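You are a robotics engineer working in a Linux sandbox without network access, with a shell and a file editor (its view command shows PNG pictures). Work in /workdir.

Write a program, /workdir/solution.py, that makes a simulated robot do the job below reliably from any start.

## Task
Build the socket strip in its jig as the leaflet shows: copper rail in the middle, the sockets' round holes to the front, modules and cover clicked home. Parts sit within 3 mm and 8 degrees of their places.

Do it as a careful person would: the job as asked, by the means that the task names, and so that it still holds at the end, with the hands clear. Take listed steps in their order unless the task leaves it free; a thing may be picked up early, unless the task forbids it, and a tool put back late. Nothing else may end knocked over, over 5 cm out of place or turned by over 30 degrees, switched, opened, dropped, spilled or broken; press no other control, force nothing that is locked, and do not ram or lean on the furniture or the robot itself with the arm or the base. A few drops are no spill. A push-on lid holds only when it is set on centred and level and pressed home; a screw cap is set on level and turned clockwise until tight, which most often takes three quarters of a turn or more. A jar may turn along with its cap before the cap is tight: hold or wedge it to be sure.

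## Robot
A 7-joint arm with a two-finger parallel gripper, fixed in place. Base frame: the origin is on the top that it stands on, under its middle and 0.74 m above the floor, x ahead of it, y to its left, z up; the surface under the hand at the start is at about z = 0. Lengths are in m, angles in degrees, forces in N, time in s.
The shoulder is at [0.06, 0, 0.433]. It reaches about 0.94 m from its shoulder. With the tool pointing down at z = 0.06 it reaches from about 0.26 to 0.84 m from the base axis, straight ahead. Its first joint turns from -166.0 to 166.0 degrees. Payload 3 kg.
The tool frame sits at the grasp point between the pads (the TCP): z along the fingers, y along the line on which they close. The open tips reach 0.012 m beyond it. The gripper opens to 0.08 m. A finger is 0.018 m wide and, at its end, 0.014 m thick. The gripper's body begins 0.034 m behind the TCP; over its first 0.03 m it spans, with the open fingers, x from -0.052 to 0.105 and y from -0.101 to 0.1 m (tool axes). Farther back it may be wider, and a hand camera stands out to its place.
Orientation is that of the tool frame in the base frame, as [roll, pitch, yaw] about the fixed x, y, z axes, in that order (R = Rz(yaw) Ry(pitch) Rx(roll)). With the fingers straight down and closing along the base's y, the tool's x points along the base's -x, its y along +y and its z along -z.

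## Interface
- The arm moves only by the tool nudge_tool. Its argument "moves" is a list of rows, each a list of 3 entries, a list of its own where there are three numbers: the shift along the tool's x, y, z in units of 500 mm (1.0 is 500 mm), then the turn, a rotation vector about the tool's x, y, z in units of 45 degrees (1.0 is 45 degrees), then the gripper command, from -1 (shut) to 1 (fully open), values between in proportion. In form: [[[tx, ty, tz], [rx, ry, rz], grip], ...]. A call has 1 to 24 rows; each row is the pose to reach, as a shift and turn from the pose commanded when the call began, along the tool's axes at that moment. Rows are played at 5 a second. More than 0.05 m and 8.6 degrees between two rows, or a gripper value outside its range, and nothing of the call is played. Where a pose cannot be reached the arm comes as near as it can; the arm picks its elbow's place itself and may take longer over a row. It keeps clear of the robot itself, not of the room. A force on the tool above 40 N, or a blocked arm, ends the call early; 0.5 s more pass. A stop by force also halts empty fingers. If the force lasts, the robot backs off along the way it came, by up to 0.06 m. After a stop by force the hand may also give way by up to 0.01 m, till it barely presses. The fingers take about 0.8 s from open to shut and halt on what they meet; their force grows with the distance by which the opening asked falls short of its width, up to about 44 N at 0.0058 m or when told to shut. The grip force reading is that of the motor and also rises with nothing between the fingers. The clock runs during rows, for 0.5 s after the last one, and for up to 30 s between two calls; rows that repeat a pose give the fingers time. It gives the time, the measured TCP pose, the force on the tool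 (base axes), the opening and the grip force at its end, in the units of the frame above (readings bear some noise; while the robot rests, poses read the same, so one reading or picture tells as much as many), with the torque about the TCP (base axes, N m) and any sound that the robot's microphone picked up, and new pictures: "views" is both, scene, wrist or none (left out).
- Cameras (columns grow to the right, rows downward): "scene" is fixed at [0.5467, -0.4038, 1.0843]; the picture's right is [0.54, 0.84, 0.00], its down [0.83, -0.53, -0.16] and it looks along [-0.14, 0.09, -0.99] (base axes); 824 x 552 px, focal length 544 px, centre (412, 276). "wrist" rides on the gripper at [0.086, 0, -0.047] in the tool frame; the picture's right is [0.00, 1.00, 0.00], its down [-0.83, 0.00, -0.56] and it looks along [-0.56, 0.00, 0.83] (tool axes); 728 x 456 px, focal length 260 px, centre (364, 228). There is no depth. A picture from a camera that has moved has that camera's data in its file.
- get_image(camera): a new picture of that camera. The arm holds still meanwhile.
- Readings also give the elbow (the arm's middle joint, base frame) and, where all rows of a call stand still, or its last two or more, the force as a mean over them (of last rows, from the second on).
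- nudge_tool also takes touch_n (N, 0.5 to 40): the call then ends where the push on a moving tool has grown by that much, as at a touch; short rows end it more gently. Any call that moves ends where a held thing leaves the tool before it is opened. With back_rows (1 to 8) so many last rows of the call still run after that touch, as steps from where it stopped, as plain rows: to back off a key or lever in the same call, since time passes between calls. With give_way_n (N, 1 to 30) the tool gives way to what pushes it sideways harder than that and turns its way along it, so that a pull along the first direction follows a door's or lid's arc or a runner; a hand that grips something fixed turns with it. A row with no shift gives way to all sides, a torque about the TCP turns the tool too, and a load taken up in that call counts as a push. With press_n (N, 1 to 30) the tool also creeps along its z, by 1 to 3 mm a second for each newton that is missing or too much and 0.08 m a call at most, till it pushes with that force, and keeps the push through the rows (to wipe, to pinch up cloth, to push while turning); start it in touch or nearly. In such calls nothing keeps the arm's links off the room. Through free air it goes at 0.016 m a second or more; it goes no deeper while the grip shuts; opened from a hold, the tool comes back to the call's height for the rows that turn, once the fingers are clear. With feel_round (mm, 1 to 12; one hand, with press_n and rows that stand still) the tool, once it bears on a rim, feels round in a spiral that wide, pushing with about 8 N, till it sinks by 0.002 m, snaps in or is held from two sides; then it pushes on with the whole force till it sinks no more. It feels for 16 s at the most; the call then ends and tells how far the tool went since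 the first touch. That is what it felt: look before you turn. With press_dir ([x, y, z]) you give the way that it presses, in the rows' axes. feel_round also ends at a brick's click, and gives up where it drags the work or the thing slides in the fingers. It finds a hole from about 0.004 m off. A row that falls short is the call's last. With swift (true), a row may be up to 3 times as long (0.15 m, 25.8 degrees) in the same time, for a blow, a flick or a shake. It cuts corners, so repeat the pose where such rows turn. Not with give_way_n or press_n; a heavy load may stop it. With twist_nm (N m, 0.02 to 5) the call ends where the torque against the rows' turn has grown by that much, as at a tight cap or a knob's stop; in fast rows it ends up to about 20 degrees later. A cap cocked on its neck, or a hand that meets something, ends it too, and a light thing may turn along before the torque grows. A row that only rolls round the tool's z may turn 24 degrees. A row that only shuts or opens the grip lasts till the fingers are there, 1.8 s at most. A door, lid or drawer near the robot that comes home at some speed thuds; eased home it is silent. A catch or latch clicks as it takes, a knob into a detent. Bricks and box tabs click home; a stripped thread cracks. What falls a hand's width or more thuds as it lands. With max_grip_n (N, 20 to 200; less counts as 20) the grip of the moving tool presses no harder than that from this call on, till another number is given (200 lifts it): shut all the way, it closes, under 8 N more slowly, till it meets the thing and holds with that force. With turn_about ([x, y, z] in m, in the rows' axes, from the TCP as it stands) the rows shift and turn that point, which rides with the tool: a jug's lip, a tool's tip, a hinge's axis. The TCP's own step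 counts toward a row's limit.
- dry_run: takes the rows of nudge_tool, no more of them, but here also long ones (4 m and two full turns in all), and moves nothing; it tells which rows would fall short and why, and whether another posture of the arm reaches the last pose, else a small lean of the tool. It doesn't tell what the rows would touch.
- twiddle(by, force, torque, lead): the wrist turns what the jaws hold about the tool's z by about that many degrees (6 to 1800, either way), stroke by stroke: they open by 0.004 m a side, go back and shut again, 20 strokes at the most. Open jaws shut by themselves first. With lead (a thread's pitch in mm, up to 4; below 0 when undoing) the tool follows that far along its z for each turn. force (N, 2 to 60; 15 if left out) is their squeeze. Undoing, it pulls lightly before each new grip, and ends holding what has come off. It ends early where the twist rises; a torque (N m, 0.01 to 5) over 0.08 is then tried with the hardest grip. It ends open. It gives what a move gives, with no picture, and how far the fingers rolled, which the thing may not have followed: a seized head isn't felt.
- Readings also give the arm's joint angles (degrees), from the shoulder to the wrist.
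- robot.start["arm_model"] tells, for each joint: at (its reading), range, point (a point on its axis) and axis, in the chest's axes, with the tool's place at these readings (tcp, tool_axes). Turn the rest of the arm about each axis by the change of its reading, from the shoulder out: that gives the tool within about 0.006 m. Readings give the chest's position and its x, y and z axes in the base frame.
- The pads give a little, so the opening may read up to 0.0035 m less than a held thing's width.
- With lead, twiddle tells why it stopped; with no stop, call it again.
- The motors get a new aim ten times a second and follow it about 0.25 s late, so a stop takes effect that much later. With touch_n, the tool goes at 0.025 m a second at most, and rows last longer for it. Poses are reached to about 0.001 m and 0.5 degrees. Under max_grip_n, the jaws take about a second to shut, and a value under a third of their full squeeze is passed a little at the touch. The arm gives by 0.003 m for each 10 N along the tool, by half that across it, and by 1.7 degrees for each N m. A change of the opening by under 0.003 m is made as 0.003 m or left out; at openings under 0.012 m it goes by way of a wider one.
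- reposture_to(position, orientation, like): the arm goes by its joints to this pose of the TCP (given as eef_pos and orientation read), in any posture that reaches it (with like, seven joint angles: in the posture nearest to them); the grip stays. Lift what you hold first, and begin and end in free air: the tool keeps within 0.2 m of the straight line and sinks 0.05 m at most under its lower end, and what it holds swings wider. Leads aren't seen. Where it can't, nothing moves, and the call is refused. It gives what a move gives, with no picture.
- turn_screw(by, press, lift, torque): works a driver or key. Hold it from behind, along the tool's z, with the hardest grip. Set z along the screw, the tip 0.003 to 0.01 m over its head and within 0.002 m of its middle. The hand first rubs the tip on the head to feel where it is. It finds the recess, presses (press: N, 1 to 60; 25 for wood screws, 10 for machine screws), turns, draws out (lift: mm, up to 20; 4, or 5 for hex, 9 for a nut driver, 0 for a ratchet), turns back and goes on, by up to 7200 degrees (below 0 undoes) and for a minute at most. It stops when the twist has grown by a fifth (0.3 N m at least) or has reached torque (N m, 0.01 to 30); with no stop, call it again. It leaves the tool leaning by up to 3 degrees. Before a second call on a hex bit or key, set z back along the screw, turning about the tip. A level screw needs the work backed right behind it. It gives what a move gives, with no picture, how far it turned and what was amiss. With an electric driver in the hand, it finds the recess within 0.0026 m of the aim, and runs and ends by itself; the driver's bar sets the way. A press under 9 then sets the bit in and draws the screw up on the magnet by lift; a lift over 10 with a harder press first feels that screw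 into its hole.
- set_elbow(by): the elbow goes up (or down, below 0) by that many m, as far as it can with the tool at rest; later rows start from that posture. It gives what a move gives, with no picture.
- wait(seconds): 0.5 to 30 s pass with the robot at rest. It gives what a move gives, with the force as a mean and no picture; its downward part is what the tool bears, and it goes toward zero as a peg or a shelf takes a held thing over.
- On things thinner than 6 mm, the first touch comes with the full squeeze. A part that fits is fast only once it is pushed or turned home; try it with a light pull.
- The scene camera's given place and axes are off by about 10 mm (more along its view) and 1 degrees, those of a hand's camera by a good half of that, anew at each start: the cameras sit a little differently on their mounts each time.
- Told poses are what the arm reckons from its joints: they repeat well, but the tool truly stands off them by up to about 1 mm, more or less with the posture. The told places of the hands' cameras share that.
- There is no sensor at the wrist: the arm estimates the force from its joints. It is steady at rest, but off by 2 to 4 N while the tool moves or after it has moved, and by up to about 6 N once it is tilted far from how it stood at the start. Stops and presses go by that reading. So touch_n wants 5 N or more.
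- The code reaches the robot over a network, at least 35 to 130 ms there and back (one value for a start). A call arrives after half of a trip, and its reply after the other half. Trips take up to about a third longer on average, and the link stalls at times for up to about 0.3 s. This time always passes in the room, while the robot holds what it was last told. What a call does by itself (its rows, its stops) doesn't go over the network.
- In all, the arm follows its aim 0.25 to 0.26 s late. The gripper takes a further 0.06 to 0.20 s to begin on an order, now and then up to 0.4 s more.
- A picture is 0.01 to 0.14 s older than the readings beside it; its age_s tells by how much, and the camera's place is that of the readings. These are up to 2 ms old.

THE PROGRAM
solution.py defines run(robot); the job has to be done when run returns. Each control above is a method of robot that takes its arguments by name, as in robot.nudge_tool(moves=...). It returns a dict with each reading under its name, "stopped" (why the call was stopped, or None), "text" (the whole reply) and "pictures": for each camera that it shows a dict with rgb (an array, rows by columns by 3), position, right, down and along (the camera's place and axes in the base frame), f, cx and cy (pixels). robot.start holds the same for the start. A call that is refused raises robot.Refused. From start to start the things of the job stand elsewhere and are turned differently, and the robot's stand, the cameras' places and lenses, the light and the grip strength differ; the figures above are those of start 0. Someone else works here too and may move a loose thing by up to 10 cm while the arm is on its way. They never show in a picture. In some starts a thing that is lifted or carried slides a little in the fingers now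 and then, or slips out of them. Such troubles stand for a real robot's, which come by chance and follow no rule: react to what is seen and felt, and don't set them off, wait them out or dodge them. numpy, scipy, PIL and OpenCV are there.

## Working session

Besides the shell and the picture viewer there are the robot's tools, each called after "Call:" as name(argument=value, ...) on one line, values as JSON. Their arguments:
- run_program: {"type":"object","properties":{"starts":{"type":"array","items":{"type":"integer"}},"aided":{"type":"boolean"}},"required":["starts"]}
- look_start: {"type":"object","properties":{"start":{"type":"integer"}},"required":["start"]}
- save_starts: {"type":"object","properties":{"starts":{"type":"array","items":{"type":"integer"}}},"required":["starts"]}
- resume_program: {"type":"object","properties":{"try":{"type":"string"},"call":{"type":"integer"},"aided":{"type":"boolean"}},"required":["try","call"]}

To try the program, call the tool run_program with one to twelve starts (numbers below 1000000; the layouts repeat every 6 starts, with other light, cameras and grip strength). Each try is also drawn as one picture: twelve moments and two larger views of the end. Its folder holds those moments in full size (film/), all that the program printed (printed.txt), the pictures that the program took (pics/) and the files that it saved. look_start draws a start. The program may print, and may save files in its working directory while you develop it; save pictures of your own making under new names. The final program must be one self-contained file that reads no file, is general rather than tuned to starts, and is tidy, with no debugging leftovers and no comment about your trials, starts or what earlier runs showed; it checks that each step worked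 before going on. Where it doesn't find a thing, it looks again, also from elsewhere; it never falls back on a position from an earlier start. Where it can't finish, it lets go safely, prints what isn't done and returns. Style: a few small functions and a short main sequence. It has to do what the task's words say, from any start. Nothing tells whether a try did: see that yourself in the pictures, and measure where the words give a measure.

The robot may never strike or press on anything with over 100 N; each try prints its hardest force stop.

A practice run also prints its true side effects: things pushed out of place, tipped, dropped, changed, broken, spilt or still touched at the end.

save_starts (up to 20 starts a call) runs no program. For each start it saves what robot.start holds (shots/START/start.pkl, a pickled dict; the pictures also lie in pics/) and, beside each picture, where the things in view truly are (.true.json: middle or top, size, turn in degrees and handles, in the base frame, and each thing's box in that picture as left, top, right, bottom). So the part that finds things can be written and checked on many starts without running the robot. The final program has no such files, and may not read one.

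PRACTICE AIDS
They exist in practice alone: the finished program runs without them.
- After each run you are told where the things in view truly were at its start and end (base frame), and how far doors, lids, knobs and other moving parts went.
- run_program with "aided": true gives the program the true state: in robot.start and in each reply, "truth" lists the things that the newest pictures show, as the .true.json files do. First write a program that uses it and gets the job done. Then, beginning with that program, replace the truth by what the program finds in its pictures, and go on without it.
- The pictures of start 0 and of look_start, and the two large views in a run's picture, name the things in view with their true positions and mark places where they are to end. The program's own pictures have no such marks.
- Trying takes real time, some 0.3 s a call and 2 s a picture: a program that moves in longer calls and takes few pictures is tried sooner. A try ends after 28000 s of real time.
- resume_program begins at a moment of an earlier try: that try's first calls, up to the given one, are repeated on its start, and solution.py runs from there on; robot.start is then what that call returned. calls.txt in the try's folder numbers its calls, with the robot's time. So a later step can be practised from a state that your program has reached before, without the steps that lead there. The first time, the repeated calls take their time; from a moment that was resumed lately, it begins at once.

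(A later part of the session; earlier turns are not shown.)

```bash
cd /workdir; ls; ls runs | tail -8; wc -l src/*.py; cat dev/mk.sh; ls runs/064_start128; wc -l runs/064_start128/log.txt
```

```text
__pycache__
dev
old
pics
runs
shots
solution.py
src
start0
060_start136
060_start137
060_start138
061_start127
061_start128
062_start128
063_start128
064_start128
   57 src/a_geo.py
   86 src/b_model.py
  148 src/b_parts.py
  123 src/c_view.py
  249 src/d_search.py
  423 src/e_plan.py
   80 src/f_arm.py
  427 src/g_job.py
 1593 total
#!/bin/bash
cd /workdir; cat src/[a-g]_*.py "$@" > solution.py; python -m py_compile solution.py
calls.txt
film
film.png
log.txt
pics
printed.txt
solution.py
start.pkl
v001.pkl
v002.pkl
v003.pkl
v004.pkl
v005.pkl
v006.pkl
v007.pkl
v008.pkl
v009.pkl
v010.pkl
v011.pkl
v012.pkl
v013.pkl
v014.pkl
v015.pkl
v016.pkl
v017.pkl
v018.pkl
v019.pkl
v020.pkl
v021.pkl
v022.pkl
v023.pkl
v024.pkl
v025.pkl
v026.pkl
v027.pkl
v028.pkl
v029.pkl
v030.pkl
v031.pkl
v032.pkl
v033.pkl
v034.pkl
v035.pkl
v036.pkl
v037.pkl
v038.pkl
v039.pkl
v040.pkl
v041.pkl
v042.pkl
v043.pkl
v044.pkl
v045.pkl
v046.pkl
v047.pkl
v048.pkl
v049.pkl
v050.pkl
v051.pkl
v052.pkl
v053.pkl
v054.pkl
v055.pkl
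v056.pkl
v057.pkl
v058.pkl
v059.pkl
v060.pkl
v061.pkl
v062.pkl
v063.pkl
v064.pkl
v065.pkl
v066.pkl
v067.pkl
703 runs/064_start128/log.txt
```

```bash
cd /workdir; cat runs/064_start128/log.txt | cut -c1-220 | head -220; cat /tmp/body7.py
```

```text
  look v1 bias [ 1.1 -0.   0.4]
== cover real 842s
  plan cover (610.3,-356.5,0.0) yaw -0.4 tilt 0.0 (180, 0, 0, 0)  2.5 0s
    swing [-33.  51.  -0.  98.  -0.  31. -33.]  off 0.0 z73 t624 F[2.0, -1.2, 1.3] w79.4 g0.1
    move grip [-0.  0.  0.  0. -0.  0.] t626 F[2.0, -1.2, 1.3] w79.4 g0.0
  look v2 bias [ 1.1 -0.   0.4]
  find cover [(0.83, 0.83)] (610.6,-356.3,0.0) yaw -0.5 tilt 0.0 [ 0.3  0.2  0.   0.  -0.  -0. ] 2s
    move settle [ 0.1  0.2 -0.3 -0.3 -0.1  0.2] t629 F[1.4, -1.6, 1.7] w69.4 g0.1
    move take [-0.3 -0.4  0.2 -0.3 -0.1  0.2] t631 F[0.3, -2.4, 1.6] w69.4 g0.0
    move grip [-0.3 -0.3  0.2 -0.3 -0.2  0.2] t633 F[0.8, -2.1, 1.7] w57.8 g37.6
    move take [ 0.8  0.4 -0.2 -0.3 -0.1  0.2] t634 F[1.1, -2.2, -1.1] w57.8 g38.1
DROP 25 -12
    swing [-36.  25.  -0. 144.  -0.  11. -37.]  off 1.0 z118 t636 F[2.2, -1.3, -0.6] w57.8 g37.6
    swing [-36.  28.  -0. 143.  -0.   9. -37.]  off 1.0 z98 t637 F[0.8, -1.6, -0.2] w57.8 g38.0
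    move grip [ 0.1  0.1 -0.4 -0.  -0.   0. ] t639 F[0.8, -0.9, 0.1] w73.7 g0.2
    move _ [ 0.8  0.6  0.4 -0.  -0.   0. ] t640 F[1.8, -2.4, 1.2] w73.7 g0.1
    move grip [ 0.7  0.4  0.6 -0.  -0.   0. ] t642 F[1.7, -2.4, 1.2] w0.0 g27.3
cover: the fingers are empty
    move install [ 0.7  0.5  0.6 -0.  -0.   0. ] t643 F[1.6, -2.4, 1.3] w0.0 g27.1
    move hunt [ 0.8  0.7  0.5 -0.  -0.   0. ] t644 F[1.5, -1.6, -0.2] w12.0 g0.1
    swing [-58.  45.  10.  99.  11.  56.  32.]  off 0.0 z121 t647 F[1.6, -1.5, 0.2] w12.0 g0.1
  look v3 bias [ 0.9 -0.4  0.5]
  TRUTH strip cover [0.429, -0.344, 0.016] -1.0 tilt 180 [0.0, 0.031]
    swing [-30.  35.  -8. 122. -35.  34.  -2.]  off 1.0 z114 t649 F[0.8, -1.3, 0.7] w12.0 g0.1
    swing [ -3.  25. -26. 144. -82.  12. -35.]  off 1.0 z122 t651 F[0.6, 0.0, 0.5] w12.0 g0.1
  look v4 bias [1.4 0.4 0.1]
  TRUTH strip cover [0.429, -0.344, 0.016] -1.0 tilt 180 [0.0, 0.031]
    swing [-30.  36. -10. 116. -12.  49. -29.]  off 0.0 z121 t654 F[0.8, -0.9, 0.8] w12.0 g0.1
  look v5 bias [1.3 0.1 0.4]
  TRUTH strip cover [0.429, -0.344, 0.016] -1.0 tilt 180 [0.0, 0.031]
  NORECOVER cover [0.48] (426.9,-262.8,0.0) yaw 1.6 tilt 0.0 56s
    swing [-62.  29.  12. 131.  15.  41.  26.]  off 1.0 z121 t686 F[1.7, -1.6, -0.1] w12.0 g0.0
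  look v6 bias [ 1.1 -0.5  0.3]
  TRUTH strip cover [0.429, -0.344, 0.016] -1.0 tilt 180 [0.0, 0.031]
  NORECOVER cover [0.42] (426.9,-262.8,0.0) yaw 1.6 tilt 0.0 70s
    swing [-20.  40.  -6. 108.  -8.  55. -20.]  off 0.0 z121 t718 F[0.1, -1.6, 0.7] w12.0 g0.1
  look v7 bias [ 1.  -0.1  0.1]
  TRUTH strip cover [0.429, -0.344, 0.016] -1.0 tilt 180 [0.0, 0.031]
  recover cover [0.75] (430.1,-344.2,31.1) yaw -1.0 tilt 0.5 77s
  hunted cover (430.1,-344.2,31.1) yaw -1.0 tilt 0.5 False [0.1, 0.75, 0.29]
  plan cover (430.1,-344.2,31.1) yaw -1.0 tilt 0.5 (180, 0, 0, 0) via (389.4,-360.2,30.0) yaw 0.8 tilt 0.0 2.5 301s
    swing [-44.  36.   1. 131.   0.  13. -42.]  off 1.0 z74 t750 F[1.2, -1.6, 1.0] w12.0 g0.1
    move grip [-0.2  0.1  0.1 -0.1  0.1  0.1] t752 F[1.3, -1.6, 1.1] w80.0 g0.1
  look v8 bias [1.2 0.  0.3]
  find cover [(0.78, 0.78)] (430.1,-343.9,31.1) yaw -0.9 tilt 0.5 [-0.  -0.3  0.   0.  -0.  -0. ] 2s
    move settle [-0.1  0.1 -0.  -0.1 -0.  -0. ] t755 F[0.8, -1.8, 0.9] w70.0 g0.1
    move take [-0.2 -0.4 -0.  -0.2 -0.  -0. ] t757 F[0.9, -0.9, 0.3] w70.0 g0.0
    move grip [-0.3  0.1 -0.1  0.2  0.2 -0.2] t758 F[1.2, -0.3, 0.2] w57.6 g38.0
    move take [ 0.5  0.2 -0.3  0.2  0.2 -0.1] t760 F[1.6, -1.2, -0.4] w57.6 g37.7
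    swing [-48.  35.  -0. 134.  -0.  10. -48.]  off 1.0 z74 t761 F[1.9, -0.4, -0.6] w57.6 g37.7
    move set_down [ 0.2 -0.7  1.2  0.2  0.2  0. ] t762 F[1.0, -1.0, -0.4] w57.6 g38.1
    move set_down [ 0.4 -0.9 -2.1 -0.1  0.2 -0.1] t763 F[1.5, 0.0, 1.1] w57.6 g38.6 stopped=stopped in row 3: the force on the tool changed by as much as was asked; the commanded pose now lies on the row's line, as far a
    move grip [ 0.1  0.1  0.   0.   0.  -0. ] t765 F[1.5, -1.0, -0.2] w69.6 g0.0
    move let_go [-0.3  1.3  0.3  0.1 -0.2 -0. ] t766 F[2.1, -1.5, 0.7] w69.6 g0.0
  plan cover (389.4,-360.2,30.0) yaw 0.8 tilt 0.0 (180, -20, 0, -146) via (656.0,-356.3,-63.1) yaw 0.8 tilt 38.5 2.5 5s
    swing [ -90.   37.   26.  139.   89.    3. -160.]  off 3.0 z62 t774 F[1.7, -1.1, 0.5] w69.6 g0.0
    move grip [-0.1  0.1  0.1  0.   0.   0. ] t776 F[1.8, -1.1, 0.5] w79.6 g0.1
  look v9 bias [ 1.1 -0.   0.3]
  find cover [(0.74, 0.74)] (390.9,-361.0,30.0) yaw 0.8 tilt 0.0 [ 1.6  0.8 -0.   0.   0.   0. ] 2s
    move settle [ 0.6  0.4  0.5 -0.4 -0.1 -0.2] t779 F[1.6, -2.0, 1.7] w69.6 g0.0
    move settle [-0.2 -0.2  0.6 -0.4 -0.1 -0.2] t780 F[1.7, -1.8, 1.2] w69.6 g0.0
    move take [ 0.3  0.2  0.4 -0.4 -0.1 -0.2] t782 F[2.0, -2.3, 1.3] w69.6 g0.0
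    move grip [ 0.3  0.2  0.3 -0.4 -0.1 -0.3] t784 F[1.6, -0.9, 5.0] w57.8 g37.6
    move take [ 0.5  0.4  0.5 -0.4  0.1 -0.2] t785 F[2.9, -1.2, -0.6] w57.8 g38.2
    swing [-57.  30.   8. 122.  19.  69. -99.]  off 2.0 z160 t793 F[0.4, -1.2, -0.3] w57.8 g38.4
    swing [-26.  24.  -8. 105. -50. 133. -40.]  off 3.0 z464 t796 F[-2.1, -1.0, -0.6] w60.0 g38.2 heard=pop
    swing [-24.  37. -12. 104. -42. 122. -31.]  off 1.0 z334 t797 F[-0.3, -0.2, -1.6] w59.8 g38.0
    move set_down [17.3 -0.4 -1.6 -0.4  0.8 -1.2] t799 F[-1.8, -0.7, 3.3] w59.1 g38.0 stopped=stopped in row 2: the force on the tool passed its limit at 42 N (the readings are from after the stop); the commanded pose is
    move set_down [11.   0.8 -7.  -0.4  0.1 -1.3] t800 F[12.3, 0.9, 37.1] w59.3 g37.9
    move set_down [ 6.5  2.2 -9.3 -1.   0.6 -1.1] t801 F[12.8, 2.4, 27.1] w59.3 g38.3
    move set_down [ 2.6  1.7 -2.8 -0.4  2.  -0.3] t802 F[2.4, 0.3, 9.7] w59.2 g37.9
    move set_down [ 0.3  0.7 -0.5  0.   0.1 -0.1] t803 F[-0.1, -0.6, 0.1] w0.0 g27.7 stopped=stopped in row 2: the held thing left the tool; the commanded pose is now the measured one
    move set_down [ 0.1  0.4  0.5 -0.   0.1  0. ] t804 F[0.2, -1.1, 0.0] w0.0 g27.4
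    move set_down [-0.2  0.3 -0.2 -0.1  0.4  0.1] t805 F[-0.2, -2.0, 0.3] w0.0 g27.8
    move set_down [ 0.2  0.   0.  -0.1  0.2  0.1] t806 F[0.5, -2.0, 0.2] w0.0 g27.9
    move set_down [ 0.3  0.3  0.2 -0.1  0.1  0. ] t807 F[1.3, -2.0, -0.1] w0.0 g27.5
    move set_down [ 0.5 -0.4  0.1 -0.2 -0.1  0. ] t809 F[1.4, -2.6, 1.2] w0.0 g27.5
cover: the fingers are empty
    move install [ 0.3  0.1  0.7 -0.2 -0.1  0. ] t810 F[-0.3, -0.7, 0.1] w0.0 g28.3
    move hunt [ 0.6  0.  -0.1 -0.1 -0.1  0. ] t811 F[-0.4, -1.3, 0.5] w12.0 g0.0
    swing [ -5.  48. -21. 104. -21.  24. -89.]  off 2.0 z121 t813 F[1.5, -1.7, 0.6] w12.0 g0.1
  look v10 bias [1.4 0.4 0.5]
    swing [-49.  59.  10.  72.  10.  67.  42.]  off 0.0 z122 t818 F[0.4, -1.6, -0.6] w12.0 g0.0
  look v11 bias [ 1.3 -0.3 -0.1]
    swing [ -4.  35. -21. 108. -22.  32. -93.]  off 0.0 z222 t822 F[1.6, -1.4, 0.7] w12.0 g0.1
  look v12 bias [ 0.9  0.5 -0.1]
  recover cover [0.77] (351.7,-359.8,0.2) yaw 174.1 tilt 0.1 52s
  hunted cover (351.7,-359.8,0.2) yaw 174.1 tilt 0.1 False [0.14, 0.39, 0.77]
  plan cover (351.7,-359.8,0.2) yaw 174.1 tilt 0.1 (180, 0, 0, 0)  2.5 77s
    swing [-38.  34.  -8. 138.  28.   9. 114.]  off 4.0 z73 t858 F[1.8, -1.6, -0.4] w12.0 g0.1
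    move grip [ 0.1 -0.  -0.1  0.   0.   0. ] t860 F[1.8, -1.6, -0.4] w79.6 g0.0
  look v13 bias [1.1 0.2 0.4]
  find cover [(0.86, 0.86)] (352.0,-360.2,0.2) yaw 174.0 tilt 0.1 [-0.3  0.4  0.  -0.   0.  -0.1] 2s
    move settle [-0.3  0.  -0.4  0.3  0.2  0.3] t863 F[0.7, -1.2, -0.3] w69.6 g0.1
    move take [-0.4  0.2  0.2  0.3  0.2  0.3] t865 F[1.2, -2.7, 0.3] w69.6 g0.0
    move grip [ 0.1 -0.8  0.1  0.2  0.2  0.2] t867 F[2.2, -0.7, 1.4] w57.8 g37.8
    move take [ 0.1 -0.5 -0.6  0.4 -0.2  0.2] t868 F[2.0, -1.9, -0.4] w37.8 g0.1 stopped=stopped in row 3: the held thing left the tool; the commanded pose is now the measured one
cover: the fingers are empty
    move install [ 0.4 -0.3  0.5 -0.   0.1 -0. ] t869 F[0.0, -1.9, 0.1] w0.0 g29.5
    move hunt [ 0.  -0.2  0.1 -0.   0.1 -0. ] t870 F[0.8, -1.5, -0.1] w12.0 g0.1
    swing [-65.  50.   7.  88.   8.  64.  25.]  off 1.0 z121 t873 F[1.7, -1.3, 1.0] w12.0 g0.1
  look v14 bias [ 1.2 -0.2  0.3]
  TRUTH strip cover [0.35, -0.36, 0.016] 174.0 tilt 0 [0.0, 0.031]
    swing [-39.  39. -14. 113. -15.  46. -39.]  off 0.0 z122 t876 F[-0.2, -1.3, 0.1] w12.0 g0.0
  look v15 bias [ 1.5 -0.   0. ]
  TRUTH strip cover [0.35, -0.36, 0.016] 174.0 tilt 0 [0.0, 0.031]
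    swing [-70.  33.   7. 122.   9.  48.  19.]  off 1.0 z121 t878 F[0.6, -2.5, -0.3] w12.0 g0.0
  look v16 bias [ 1.2 -0.2 -0.2]
  TRUTH strip cover [0.35, -0.36, 0.016] 174.0 tilt 0 [0.0, 0.031]
  recover cover [0.84] (351.2,-359.3,-0.1) yaw 173.8 tilt 0.9 57s
  hunted cover (351.2,-359.3,-0.1) yaw 173.8 tilt 0.9 False [0.36, 0.84, 0.34]
  plan cover (351.2,-359.3,-0.1) yaw 173.8 tilt 0.9 (180, 0, 0, 0)  2.5 79s
    swing [ -66.   35.   10.  137.  -28.   11. -204.]  off 4.0 z73 t914 F[1.3, -1.7, 0.5] w12.0 g0.1
    move grip [-0.  -0.1  0.  -0.   0.   0. ] t916 F[1.2, -1.7, 0.5] w80.0 g0.0
  look v17 bias [0.6 0.2 0.3]
  find cover [(0.85, 0.85)] (351.0,-359.8,0.0) yaw 173.8 tilt 0.0 [ 0.2  0.5  0.1  0.9  0.  -0. ] 2s
    move settle [-0.   0.3 -0.5  0.3  0.2 -0. ] t919 F[1.7, -2.4, 0.1] w70.0 g0.1
    move take [ 0.  -0.   0.   0.3  0.2 -0. ] t921 F[1.9, -1.4, 0.5] w70.0 g0.0
    move grip [ 0.  -0.2 -0.1  0.2  0.2 -0. ] t923 F[1.6, -1.5, 0.7] w57.8 g38.0
    move take [-0.6 -0.5 -0.4  0.3  0.2 -0. ] t924 F[2.2, -1.6, 0.5] w57.8 g38.3
DROP 45 -22
    swing [ -68.   31.   11.  139.  -28.   12. -204.]  off 0.0 z93 t926 F[2.0, -1.7, -0.3] w57.8 g37.6
    swing [-35.  30.  -0. 139.  -0.  11. -37.]  off 1.0 z97 t930 F[1.8, -1.1, -1.0] w57.8 g37.7
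    move grip [ 0.  -0.   0.1 -0.   0.  -0.1] t932 F[1.6, -1.4, 0.0] w73.7 g0.1
    move _ [ 0.1  0.2  0.2 -0.   0.  -0.1] t933 F[1.2, -1.5, 0.9] w73.7 g0.0
    move grip [-0.1  0.1  0.3 -0.   0.  -0.1] t935 F[1.2, -1.5, 1.2] w0.0 g29.7
cover: the fingers are empty
    move install [-0.1  0.1  0.3 -0.   0.  -0.1] t936 F[1.2, -1.5, 1.1] w0.0 g29.9
    move hunt [-0.   0.2 -0.4 -0.   0.  -0.1] t937 F[0.6, -2.5, 0.4] w12.0 g0.0
    swing [-57.  48.   9.  93.  11.  59.  34.]  off 0.0 z122 t940 F[1.1, -0.9, 0.6] w12.0 g0.0
  look v18 bias [ 0.9 -0.2  0.4]
  TRUTH strip cover [0.442, -0.337, 0.016] 0.0 tilt 180 [0.0, 0.031]
    swing [-29.  37.  -9. 118. -32.  35.  -4.]  off 1.0 z112 t942 F[1.1, -1.4, 0.9] w12.0 g0.1
    swing [ -1.  27. -28. 142. -75.  11. -42.]  off 1.0 z121 t944 F[2.2, -0.9, -0.3] w12.0 g0.1
  look v19 bias [ 1.  -0.1  0.4]
  TRUTH strip cover [0.442, -0.337, 0.016] 0.0 tilt 180 [0.0, 0.031]
    swing [-30.  39. -10. 111. -12.  51. -29.]  off 1.0 z122 t946 F[0.1, -2.3, 0.6] w12.0 g0.1
  look v20 bias [1.8 0.  0. ]
  TRUTH strip cover [0.442, -0.337, 0.016] 0.0 tilt 180 [0.0, 0.031]
  recover cover [0.73] (442.6,-337.6,31.0) yaw -0.2 tilt 1.6 58s
  hunted cover (442.6,-337.6,31.0) yaw -0.2 tilt 1.6 False [0.2, 0.73, 0.33]
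  plan cover (442.6,-337.6,31.0) yaw -0.2 tilt 1.6 (180, 0, 0, 0) via (389.4,-360.2,30.0) yaw 0.8 tilt 0.0 2.5 82s
    swing [-43.  37.   2. 129.   1.  15. -43.]  off 1.0 z74 t978 F[2.6, -2.1, 0.4] w12.0 g0.1
    move grip [0.  0.3 0.2 0.  0.1 0. ] t980 F[2.5, -2.2, 0.5] w80.0 g0.0
  look v21 bias [ 1.1 -0.1  0.2]
  find cover [(0.76, 0.76)] (442.5,-337.6,31.0) yaw -0.2 tilt 1.6 [-0.1 -0.1  0.   0.   0.   0. ] 2s
    move settle [ 0.2  0.4 -0.3 -0.3 -0.1  0. ] t983 F[2.6, -1.9, 0.0] w70.0 g0.1
    move take [ 0.1 -0.1  0.4 -0.2 -0.2  0. ] t985 F[1.2, -2.7, -0.2] w70.0 g0.1
    move grip [ 0.   0.   0.5 -0.2 -0.1 -0.1] t987 F[0.4, -0.7, 0.9] w57.8 g38.2
    move take [ 0.1  0.5 -0.2 -0.2 -0.2  0. ] t988 F[2.6, -1.3, 0.2] w57.8 g37.8
    swing [-48.  35.  -0. 134.  -0.  10. -48.]  off 2.0 z73 t989 F[2.6, -1.4, -0.1] w57.8 g37.9
    move set_down [-0.2  0.6  0.1 -0.  -0.1 -0.1] t990 F[1.6, -1.4, -0.5] w57.8 g37.8
    move set_down [ 0.   0.2 -2.3 -0.1 -0.1 -0.4] t992 F[0.4, -0.6, 2.5] w57.8 g38.1 stopped=stopped in row 3: the force on the tool changed by as much as was asked; the commanded pose now lies on the row's line, as far 
    move grip [-0.   0.1  0.1 -0.   0.1  0. ] t993 F[-0.1, -2.0, 0.8] w69.7 g0.1
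    move let_go [ 0.   0.5 -0.2  0.  -0.  -0. ] t994 F[1.9, -1.3, 0.3] w69.7 g0.0
  plan cover (389.4,-360.2,30.0) yaw 0.8 tilt 0.0 (180, -20, 0, -146) via (656.0,-356.3,-63.1) yaw 0.8 tilt 38.5 2.5 4s
    swing [ -90.   37.   26.  139.   89.    3. -160.]  off 3.0 z62 t1002 F[3.2, -1.5, 0.0] w69.7 g0.0
    move grip [-0.4  0.2  0.   0.3 -0.4  0. ] t1004 F[3.4, -1.6, 0.1] w79.8 g0.2
  look v22 bias [1.1 0.1 0.6]
  find cover [(0.71, 0.72)] (392.2,-360.3,30.0) yaw 1.2 tilt 0.0 [ 2.8  0.1 -0.   0.   0.  -0.4] 2s
    move settle [ 0.  -0.5 -0.4 -0.3 -0.   0. ] t1007 F[2.2, -1.7, -1.0] w69.7 g0.0
    move settle [ 0.  -0.6 -0.4 -0.3 -0.   0. ] t1008 F[2.3, -1.7, -0.9] w69.7 g0.1
    move settle [-0.2  0.5 -0.1 -0.3 -0.   0. ] t1009 F[2.2, -2.1, -0.4] w69.7 g0.1
    move settle [-0.2  0.5 -0.2 -0.3 -0.   0. ] t1010 F[2.2, -2.1, -0.4] w69.7 g0.1
    move take [ 1.   0.6  0.1 -0.3  0.1  0. ] t1013 F[2.9, -1.3, 0.0] w69.7 g0.1
    move grip [ 1.1  0.5 -0.1 -0.3  0.1 -0.1] t1014 F[2.0, -0.5, 2.3] w57.8 g38.4
    move take [ 0.5  1.2  0.3 -0.3  0.3  0. ] t1016 F[2.0, -2.1, -0.4] w57.8 g38.2
    swing [-57.  30.   8. 122.  19.  69. -99.]  off 0.0 z161 t1023 F[0.6, -1.8, -1.0] w57.8 g38.3
    swing [-26.  24.  -8. 105. -50. 133. -40.]  off 2.0 z465 t1027 F[-1.1, -0.4, -1.1] w58.2 g33.8
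    swing [-24.  37. -12. 104. -42. 122. -31.]  off 1.0 z335 t1028 F[-1.5, -1.2, -0.8] w58.2 g33.5
    move set_down [24.1 -2.8 -1.8 -0.1  0.4 -0.5] t1029 F[0.4, -0.8, 5.9] w58.2 g33.9 stopped=stopped in row 2: the force on the tool passed its limit at 41 N (the readings are from after the stop); the commanded pose is
    move set_down [10.5 -1.4 -6.8 -0.4  0.1 -0.4] t1030 F[11.2, -4.2, 30.6] w58.4 g34.5
    move set_down [ 6.  -0.8 -8.6 -0.4  0.4 -0.2] t1031 F[11.9, -3.4, 21.1] w58.3 g33.7
    move set_down [ 4.7  0.2 -7.6 -0.2  1.9 -0.1] t1032 F[9.1, -3.0, 18.3] w58.3 g33.8
    move set_down [ 2.2  0.1 -2.5 -0.   2.  -0. ] t1033 F[3.5, -1.5, 7.1] w57.3 g29.4
    move set_down [11.6 -0.1 -1.9  0.2  2.8  0. ] t1034 F[-0.5, -1.3, 0.1] w0.0 g29.2 stopped=stopped in row 2: the held thing left the tool; the commanded pose is now the measured one
    move set_down [0.1 0.3 0.1 0.2 0.2 0. ] t1036 F[0.9, -1.8, 0.7] w0.0 g29.8
    move set_down [0.1 0.5 0.3 0.1 0.2 0. ] t1037 F[1.2, -2.1, 0.7] w0.0 g29.5
    move set_down [ 0.1 -0.2 -0.3  0.1  0.2 -0.1] t1038 F[0.8, -2.4, -0.7] w0.0 g29.0
    move set_down [-0.2  0.1 -1.6 -0.4 -0.3 -0.3] t1039 F[1.5, -1.1, 3.8] w0.0 g29.7
cover: the fingers are empty
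    move install [-0.1 -0.4 -0.1  0.1 -0.2 -0.1] t1040 F[1.1, -2.8, 0.6] w0.0 g29.2
    move hunt [-0.1  0.2 -0.5  0.  -0.2 -0.1] t1041 F[0.7, -1.3, 0.0] w12.0 g0.1
    swing [ -5.  48. -21. 104. -21.  24. -89.]  off 1.0 z121 t1044 F[2.5, -2.0, -0.5] w12.0 g0.2
  look v23 bias [1.1 0.3 0. ]
    swing [-49.  59.  10.  72.  11.  67.  42.]  off 0.0 z121 t1048 F[0.6, -1.1, 0.4] w12.0 g0.0
  look v24 bias [ 1.4 -0.2  0.2]
    swing [ -4.  35. -21. 107. -22.  32. -93.]  off 1.0 z221 t1052 F[1.8, -0.8, 0.0] w12.0 g0.0
  look v25 bias [1.2 0.6 0.1]
  recover cover [0.85] (374.0,-357.3,-0.1) yaw -179.3 tilt 0.1 50s
  hunted cover (374.0,-357.3,-0.1) yaw -179.3 tilt 0.1 False [0.26, 0.38, 0.85]
  plan cover (374.0,-357.3,-0.1) yaw -179.3 tilt 0.1 (180, 15, 0, 0)  2.5 71s
    swing [-41.  37.   1. 125.  -6.  13.   8.]  off 2.0 z102 t1086 F[2.2, -1.3, 0.0] w12.0 g0.0
    swing [-77.  38.  23. 142.  11.  -6. 109.]  off 2.0 z72 t1089 F[2.3, -0.6, 0.5] w12.0 g0.0
    move grip [ 0.2 -0.1  0.1  0.  -0.  -0.1] t1090 F[1.5, -1.4, 0.1] w79.5 g0.2
  look v26 bias [0.8 0.1 0.2]
  find cover [(0.89, 0.89)] (373.8,-357.6,0.0) yaw -179.2 tilt 0.0 [ 0.3  0.3  0.1 -0.  -0.   0. ] 2s
    move settle [-0.4  0.3  0.6  0.3 -0.  -0.2] t1093 F[2.5, -1.5, 0.1] w69.5 g0.2
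    move take [-0.9  0.3  0.3 -0.1  0.1 -0.3] t1096 F[2.4, -1.7, -0.4] w69.5 g0.0
    move grip [-0.5  0.4  0.  -0.1 -0.1 -0.3] t1097 F[1.4, -1.2, -0.1] w57.8 g37.8
    move take [-0.2  0.7  0.2 -0.   0.  -0.3] t1099 F[1.3, -2.5, -1.2] w57.8 g38.0
DROP 65 -32
    swing [-81.  30.  26. 145.   6.  -1. 114.]  off 2.0 z117 t1101 F[1.7, -2.2, -0.9] w57.8 g37.7
    swing [-53.  29.  10. 137.  -1.  18.  44.]  off 1.0 z110 t1104 F[1.4, -2.0, -1.2] w57.8 g38.1
    swing [-26.  27.  -7. 128.  -9.  38. -26.]  off 0.0 z143 t1106 F[0.0, -2.1, -0.3] w57.8 g38.0
    swing [-25.  34.  -8. 126.  -7.  33. -27.]  off 1.0 z97 t1107 F[-0.2, -2.8, -0.2] w57.8 g38.1
    move grip [-0.  -0.  -0.2  0.   0.  -0. ] t1108 F[-0.1, -2.9, 0.6] w73.7 g0.0
    move _ [-0.1 -0.2 -0.7  0.1 -0.1  0. ] t1109 F[0.0, -1.1, 0.4] w73.7 g0.0
    move grip [ 0.3  0.1 -0.4  0.1 -0.  -0. ] t1111 F[0.6, -1.4, -0.1] w0.0 g27.8
cover: the fingers are empty
    move install [ 0.3  0.1 -0.4  0.1 -0.  -0. ] t1112 F[0.6, -1.3, -0.1] w0.0 g27.8
    move hunt [ 0.3  0.2 -0.4  0.1 -0.1  0. ] t1113 F[0.4, -2.0, 0.9] w12.0 g0.0
    swing [-56.  51.   9.  87.  10.  61.  35.]  off 0.0 z122 t1116 F[0.6, -2.3, -0.6] w12.0 g0.0
  look v27 bias [ 0.7 -0.3  0. ]
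  TRUTH strip cover [0.47, -0.379, 0.016] 1.0 tilt 180 [0.0, 0.031]
    swing [-28.  40. -10. 113. -28.  36.  -7.]  off 1.0 z109 t1118 F[1.5, -1.3, 0.5] w12.0 g0.0
    swing [ -0.  29. -28. 139. -67.  10. -48.]  off 1.0 z121 t1120 F[1.4, -0.5, 0.1] w12.0 g0.1
  look v28 bias [0.9 0.1 0.2]
  TRUTH strip cover [0.47, -0.379, 0.016] 1.0 tilt 180 [0.0, 0.031]
    swing [-30.  42.  -9. 106. -11.  54. -30.]  off 0.0 z122 t1122 F[0.7, -1.8, 1.2] w12.0 g0.1

DROPS=[(25,-12),(45,-22),(65,-32),(85,-43),(8,-4)]
@_wrap(Assembly,'insert')
def _(old,s,part,grasp,place,nudge):
    if part.kind=='cover' and DROPS:
        x,y=DROPS.pop(0); print('DROP',x,y)
        s.travel(s.base.pose@shift(x*MM,y*MM,.061)@turn(z=1.5)@inverse(part.in_hand))
        s.arm.grip(s.arm.width+.016); s.arm.move(raised(s.arm.aim,.04)); s.arm.grip(0); s.arm.emptied=True; s.check_load()
    old(s,part,grasp,place,nudge)
def run(robot):
    job=restore(robot); job.arm.opening=job.arm.width; job.arm.look()
    job.scene.lane=[levelled(x) for x in np.linspace(job.scene.all('cover')[0].pose,job.scene.vacant[0],9)]
    try: job.install('cover',shift(z=.008))
    except Failure as e: print('Stopped',e)
    job.stand_down()
```

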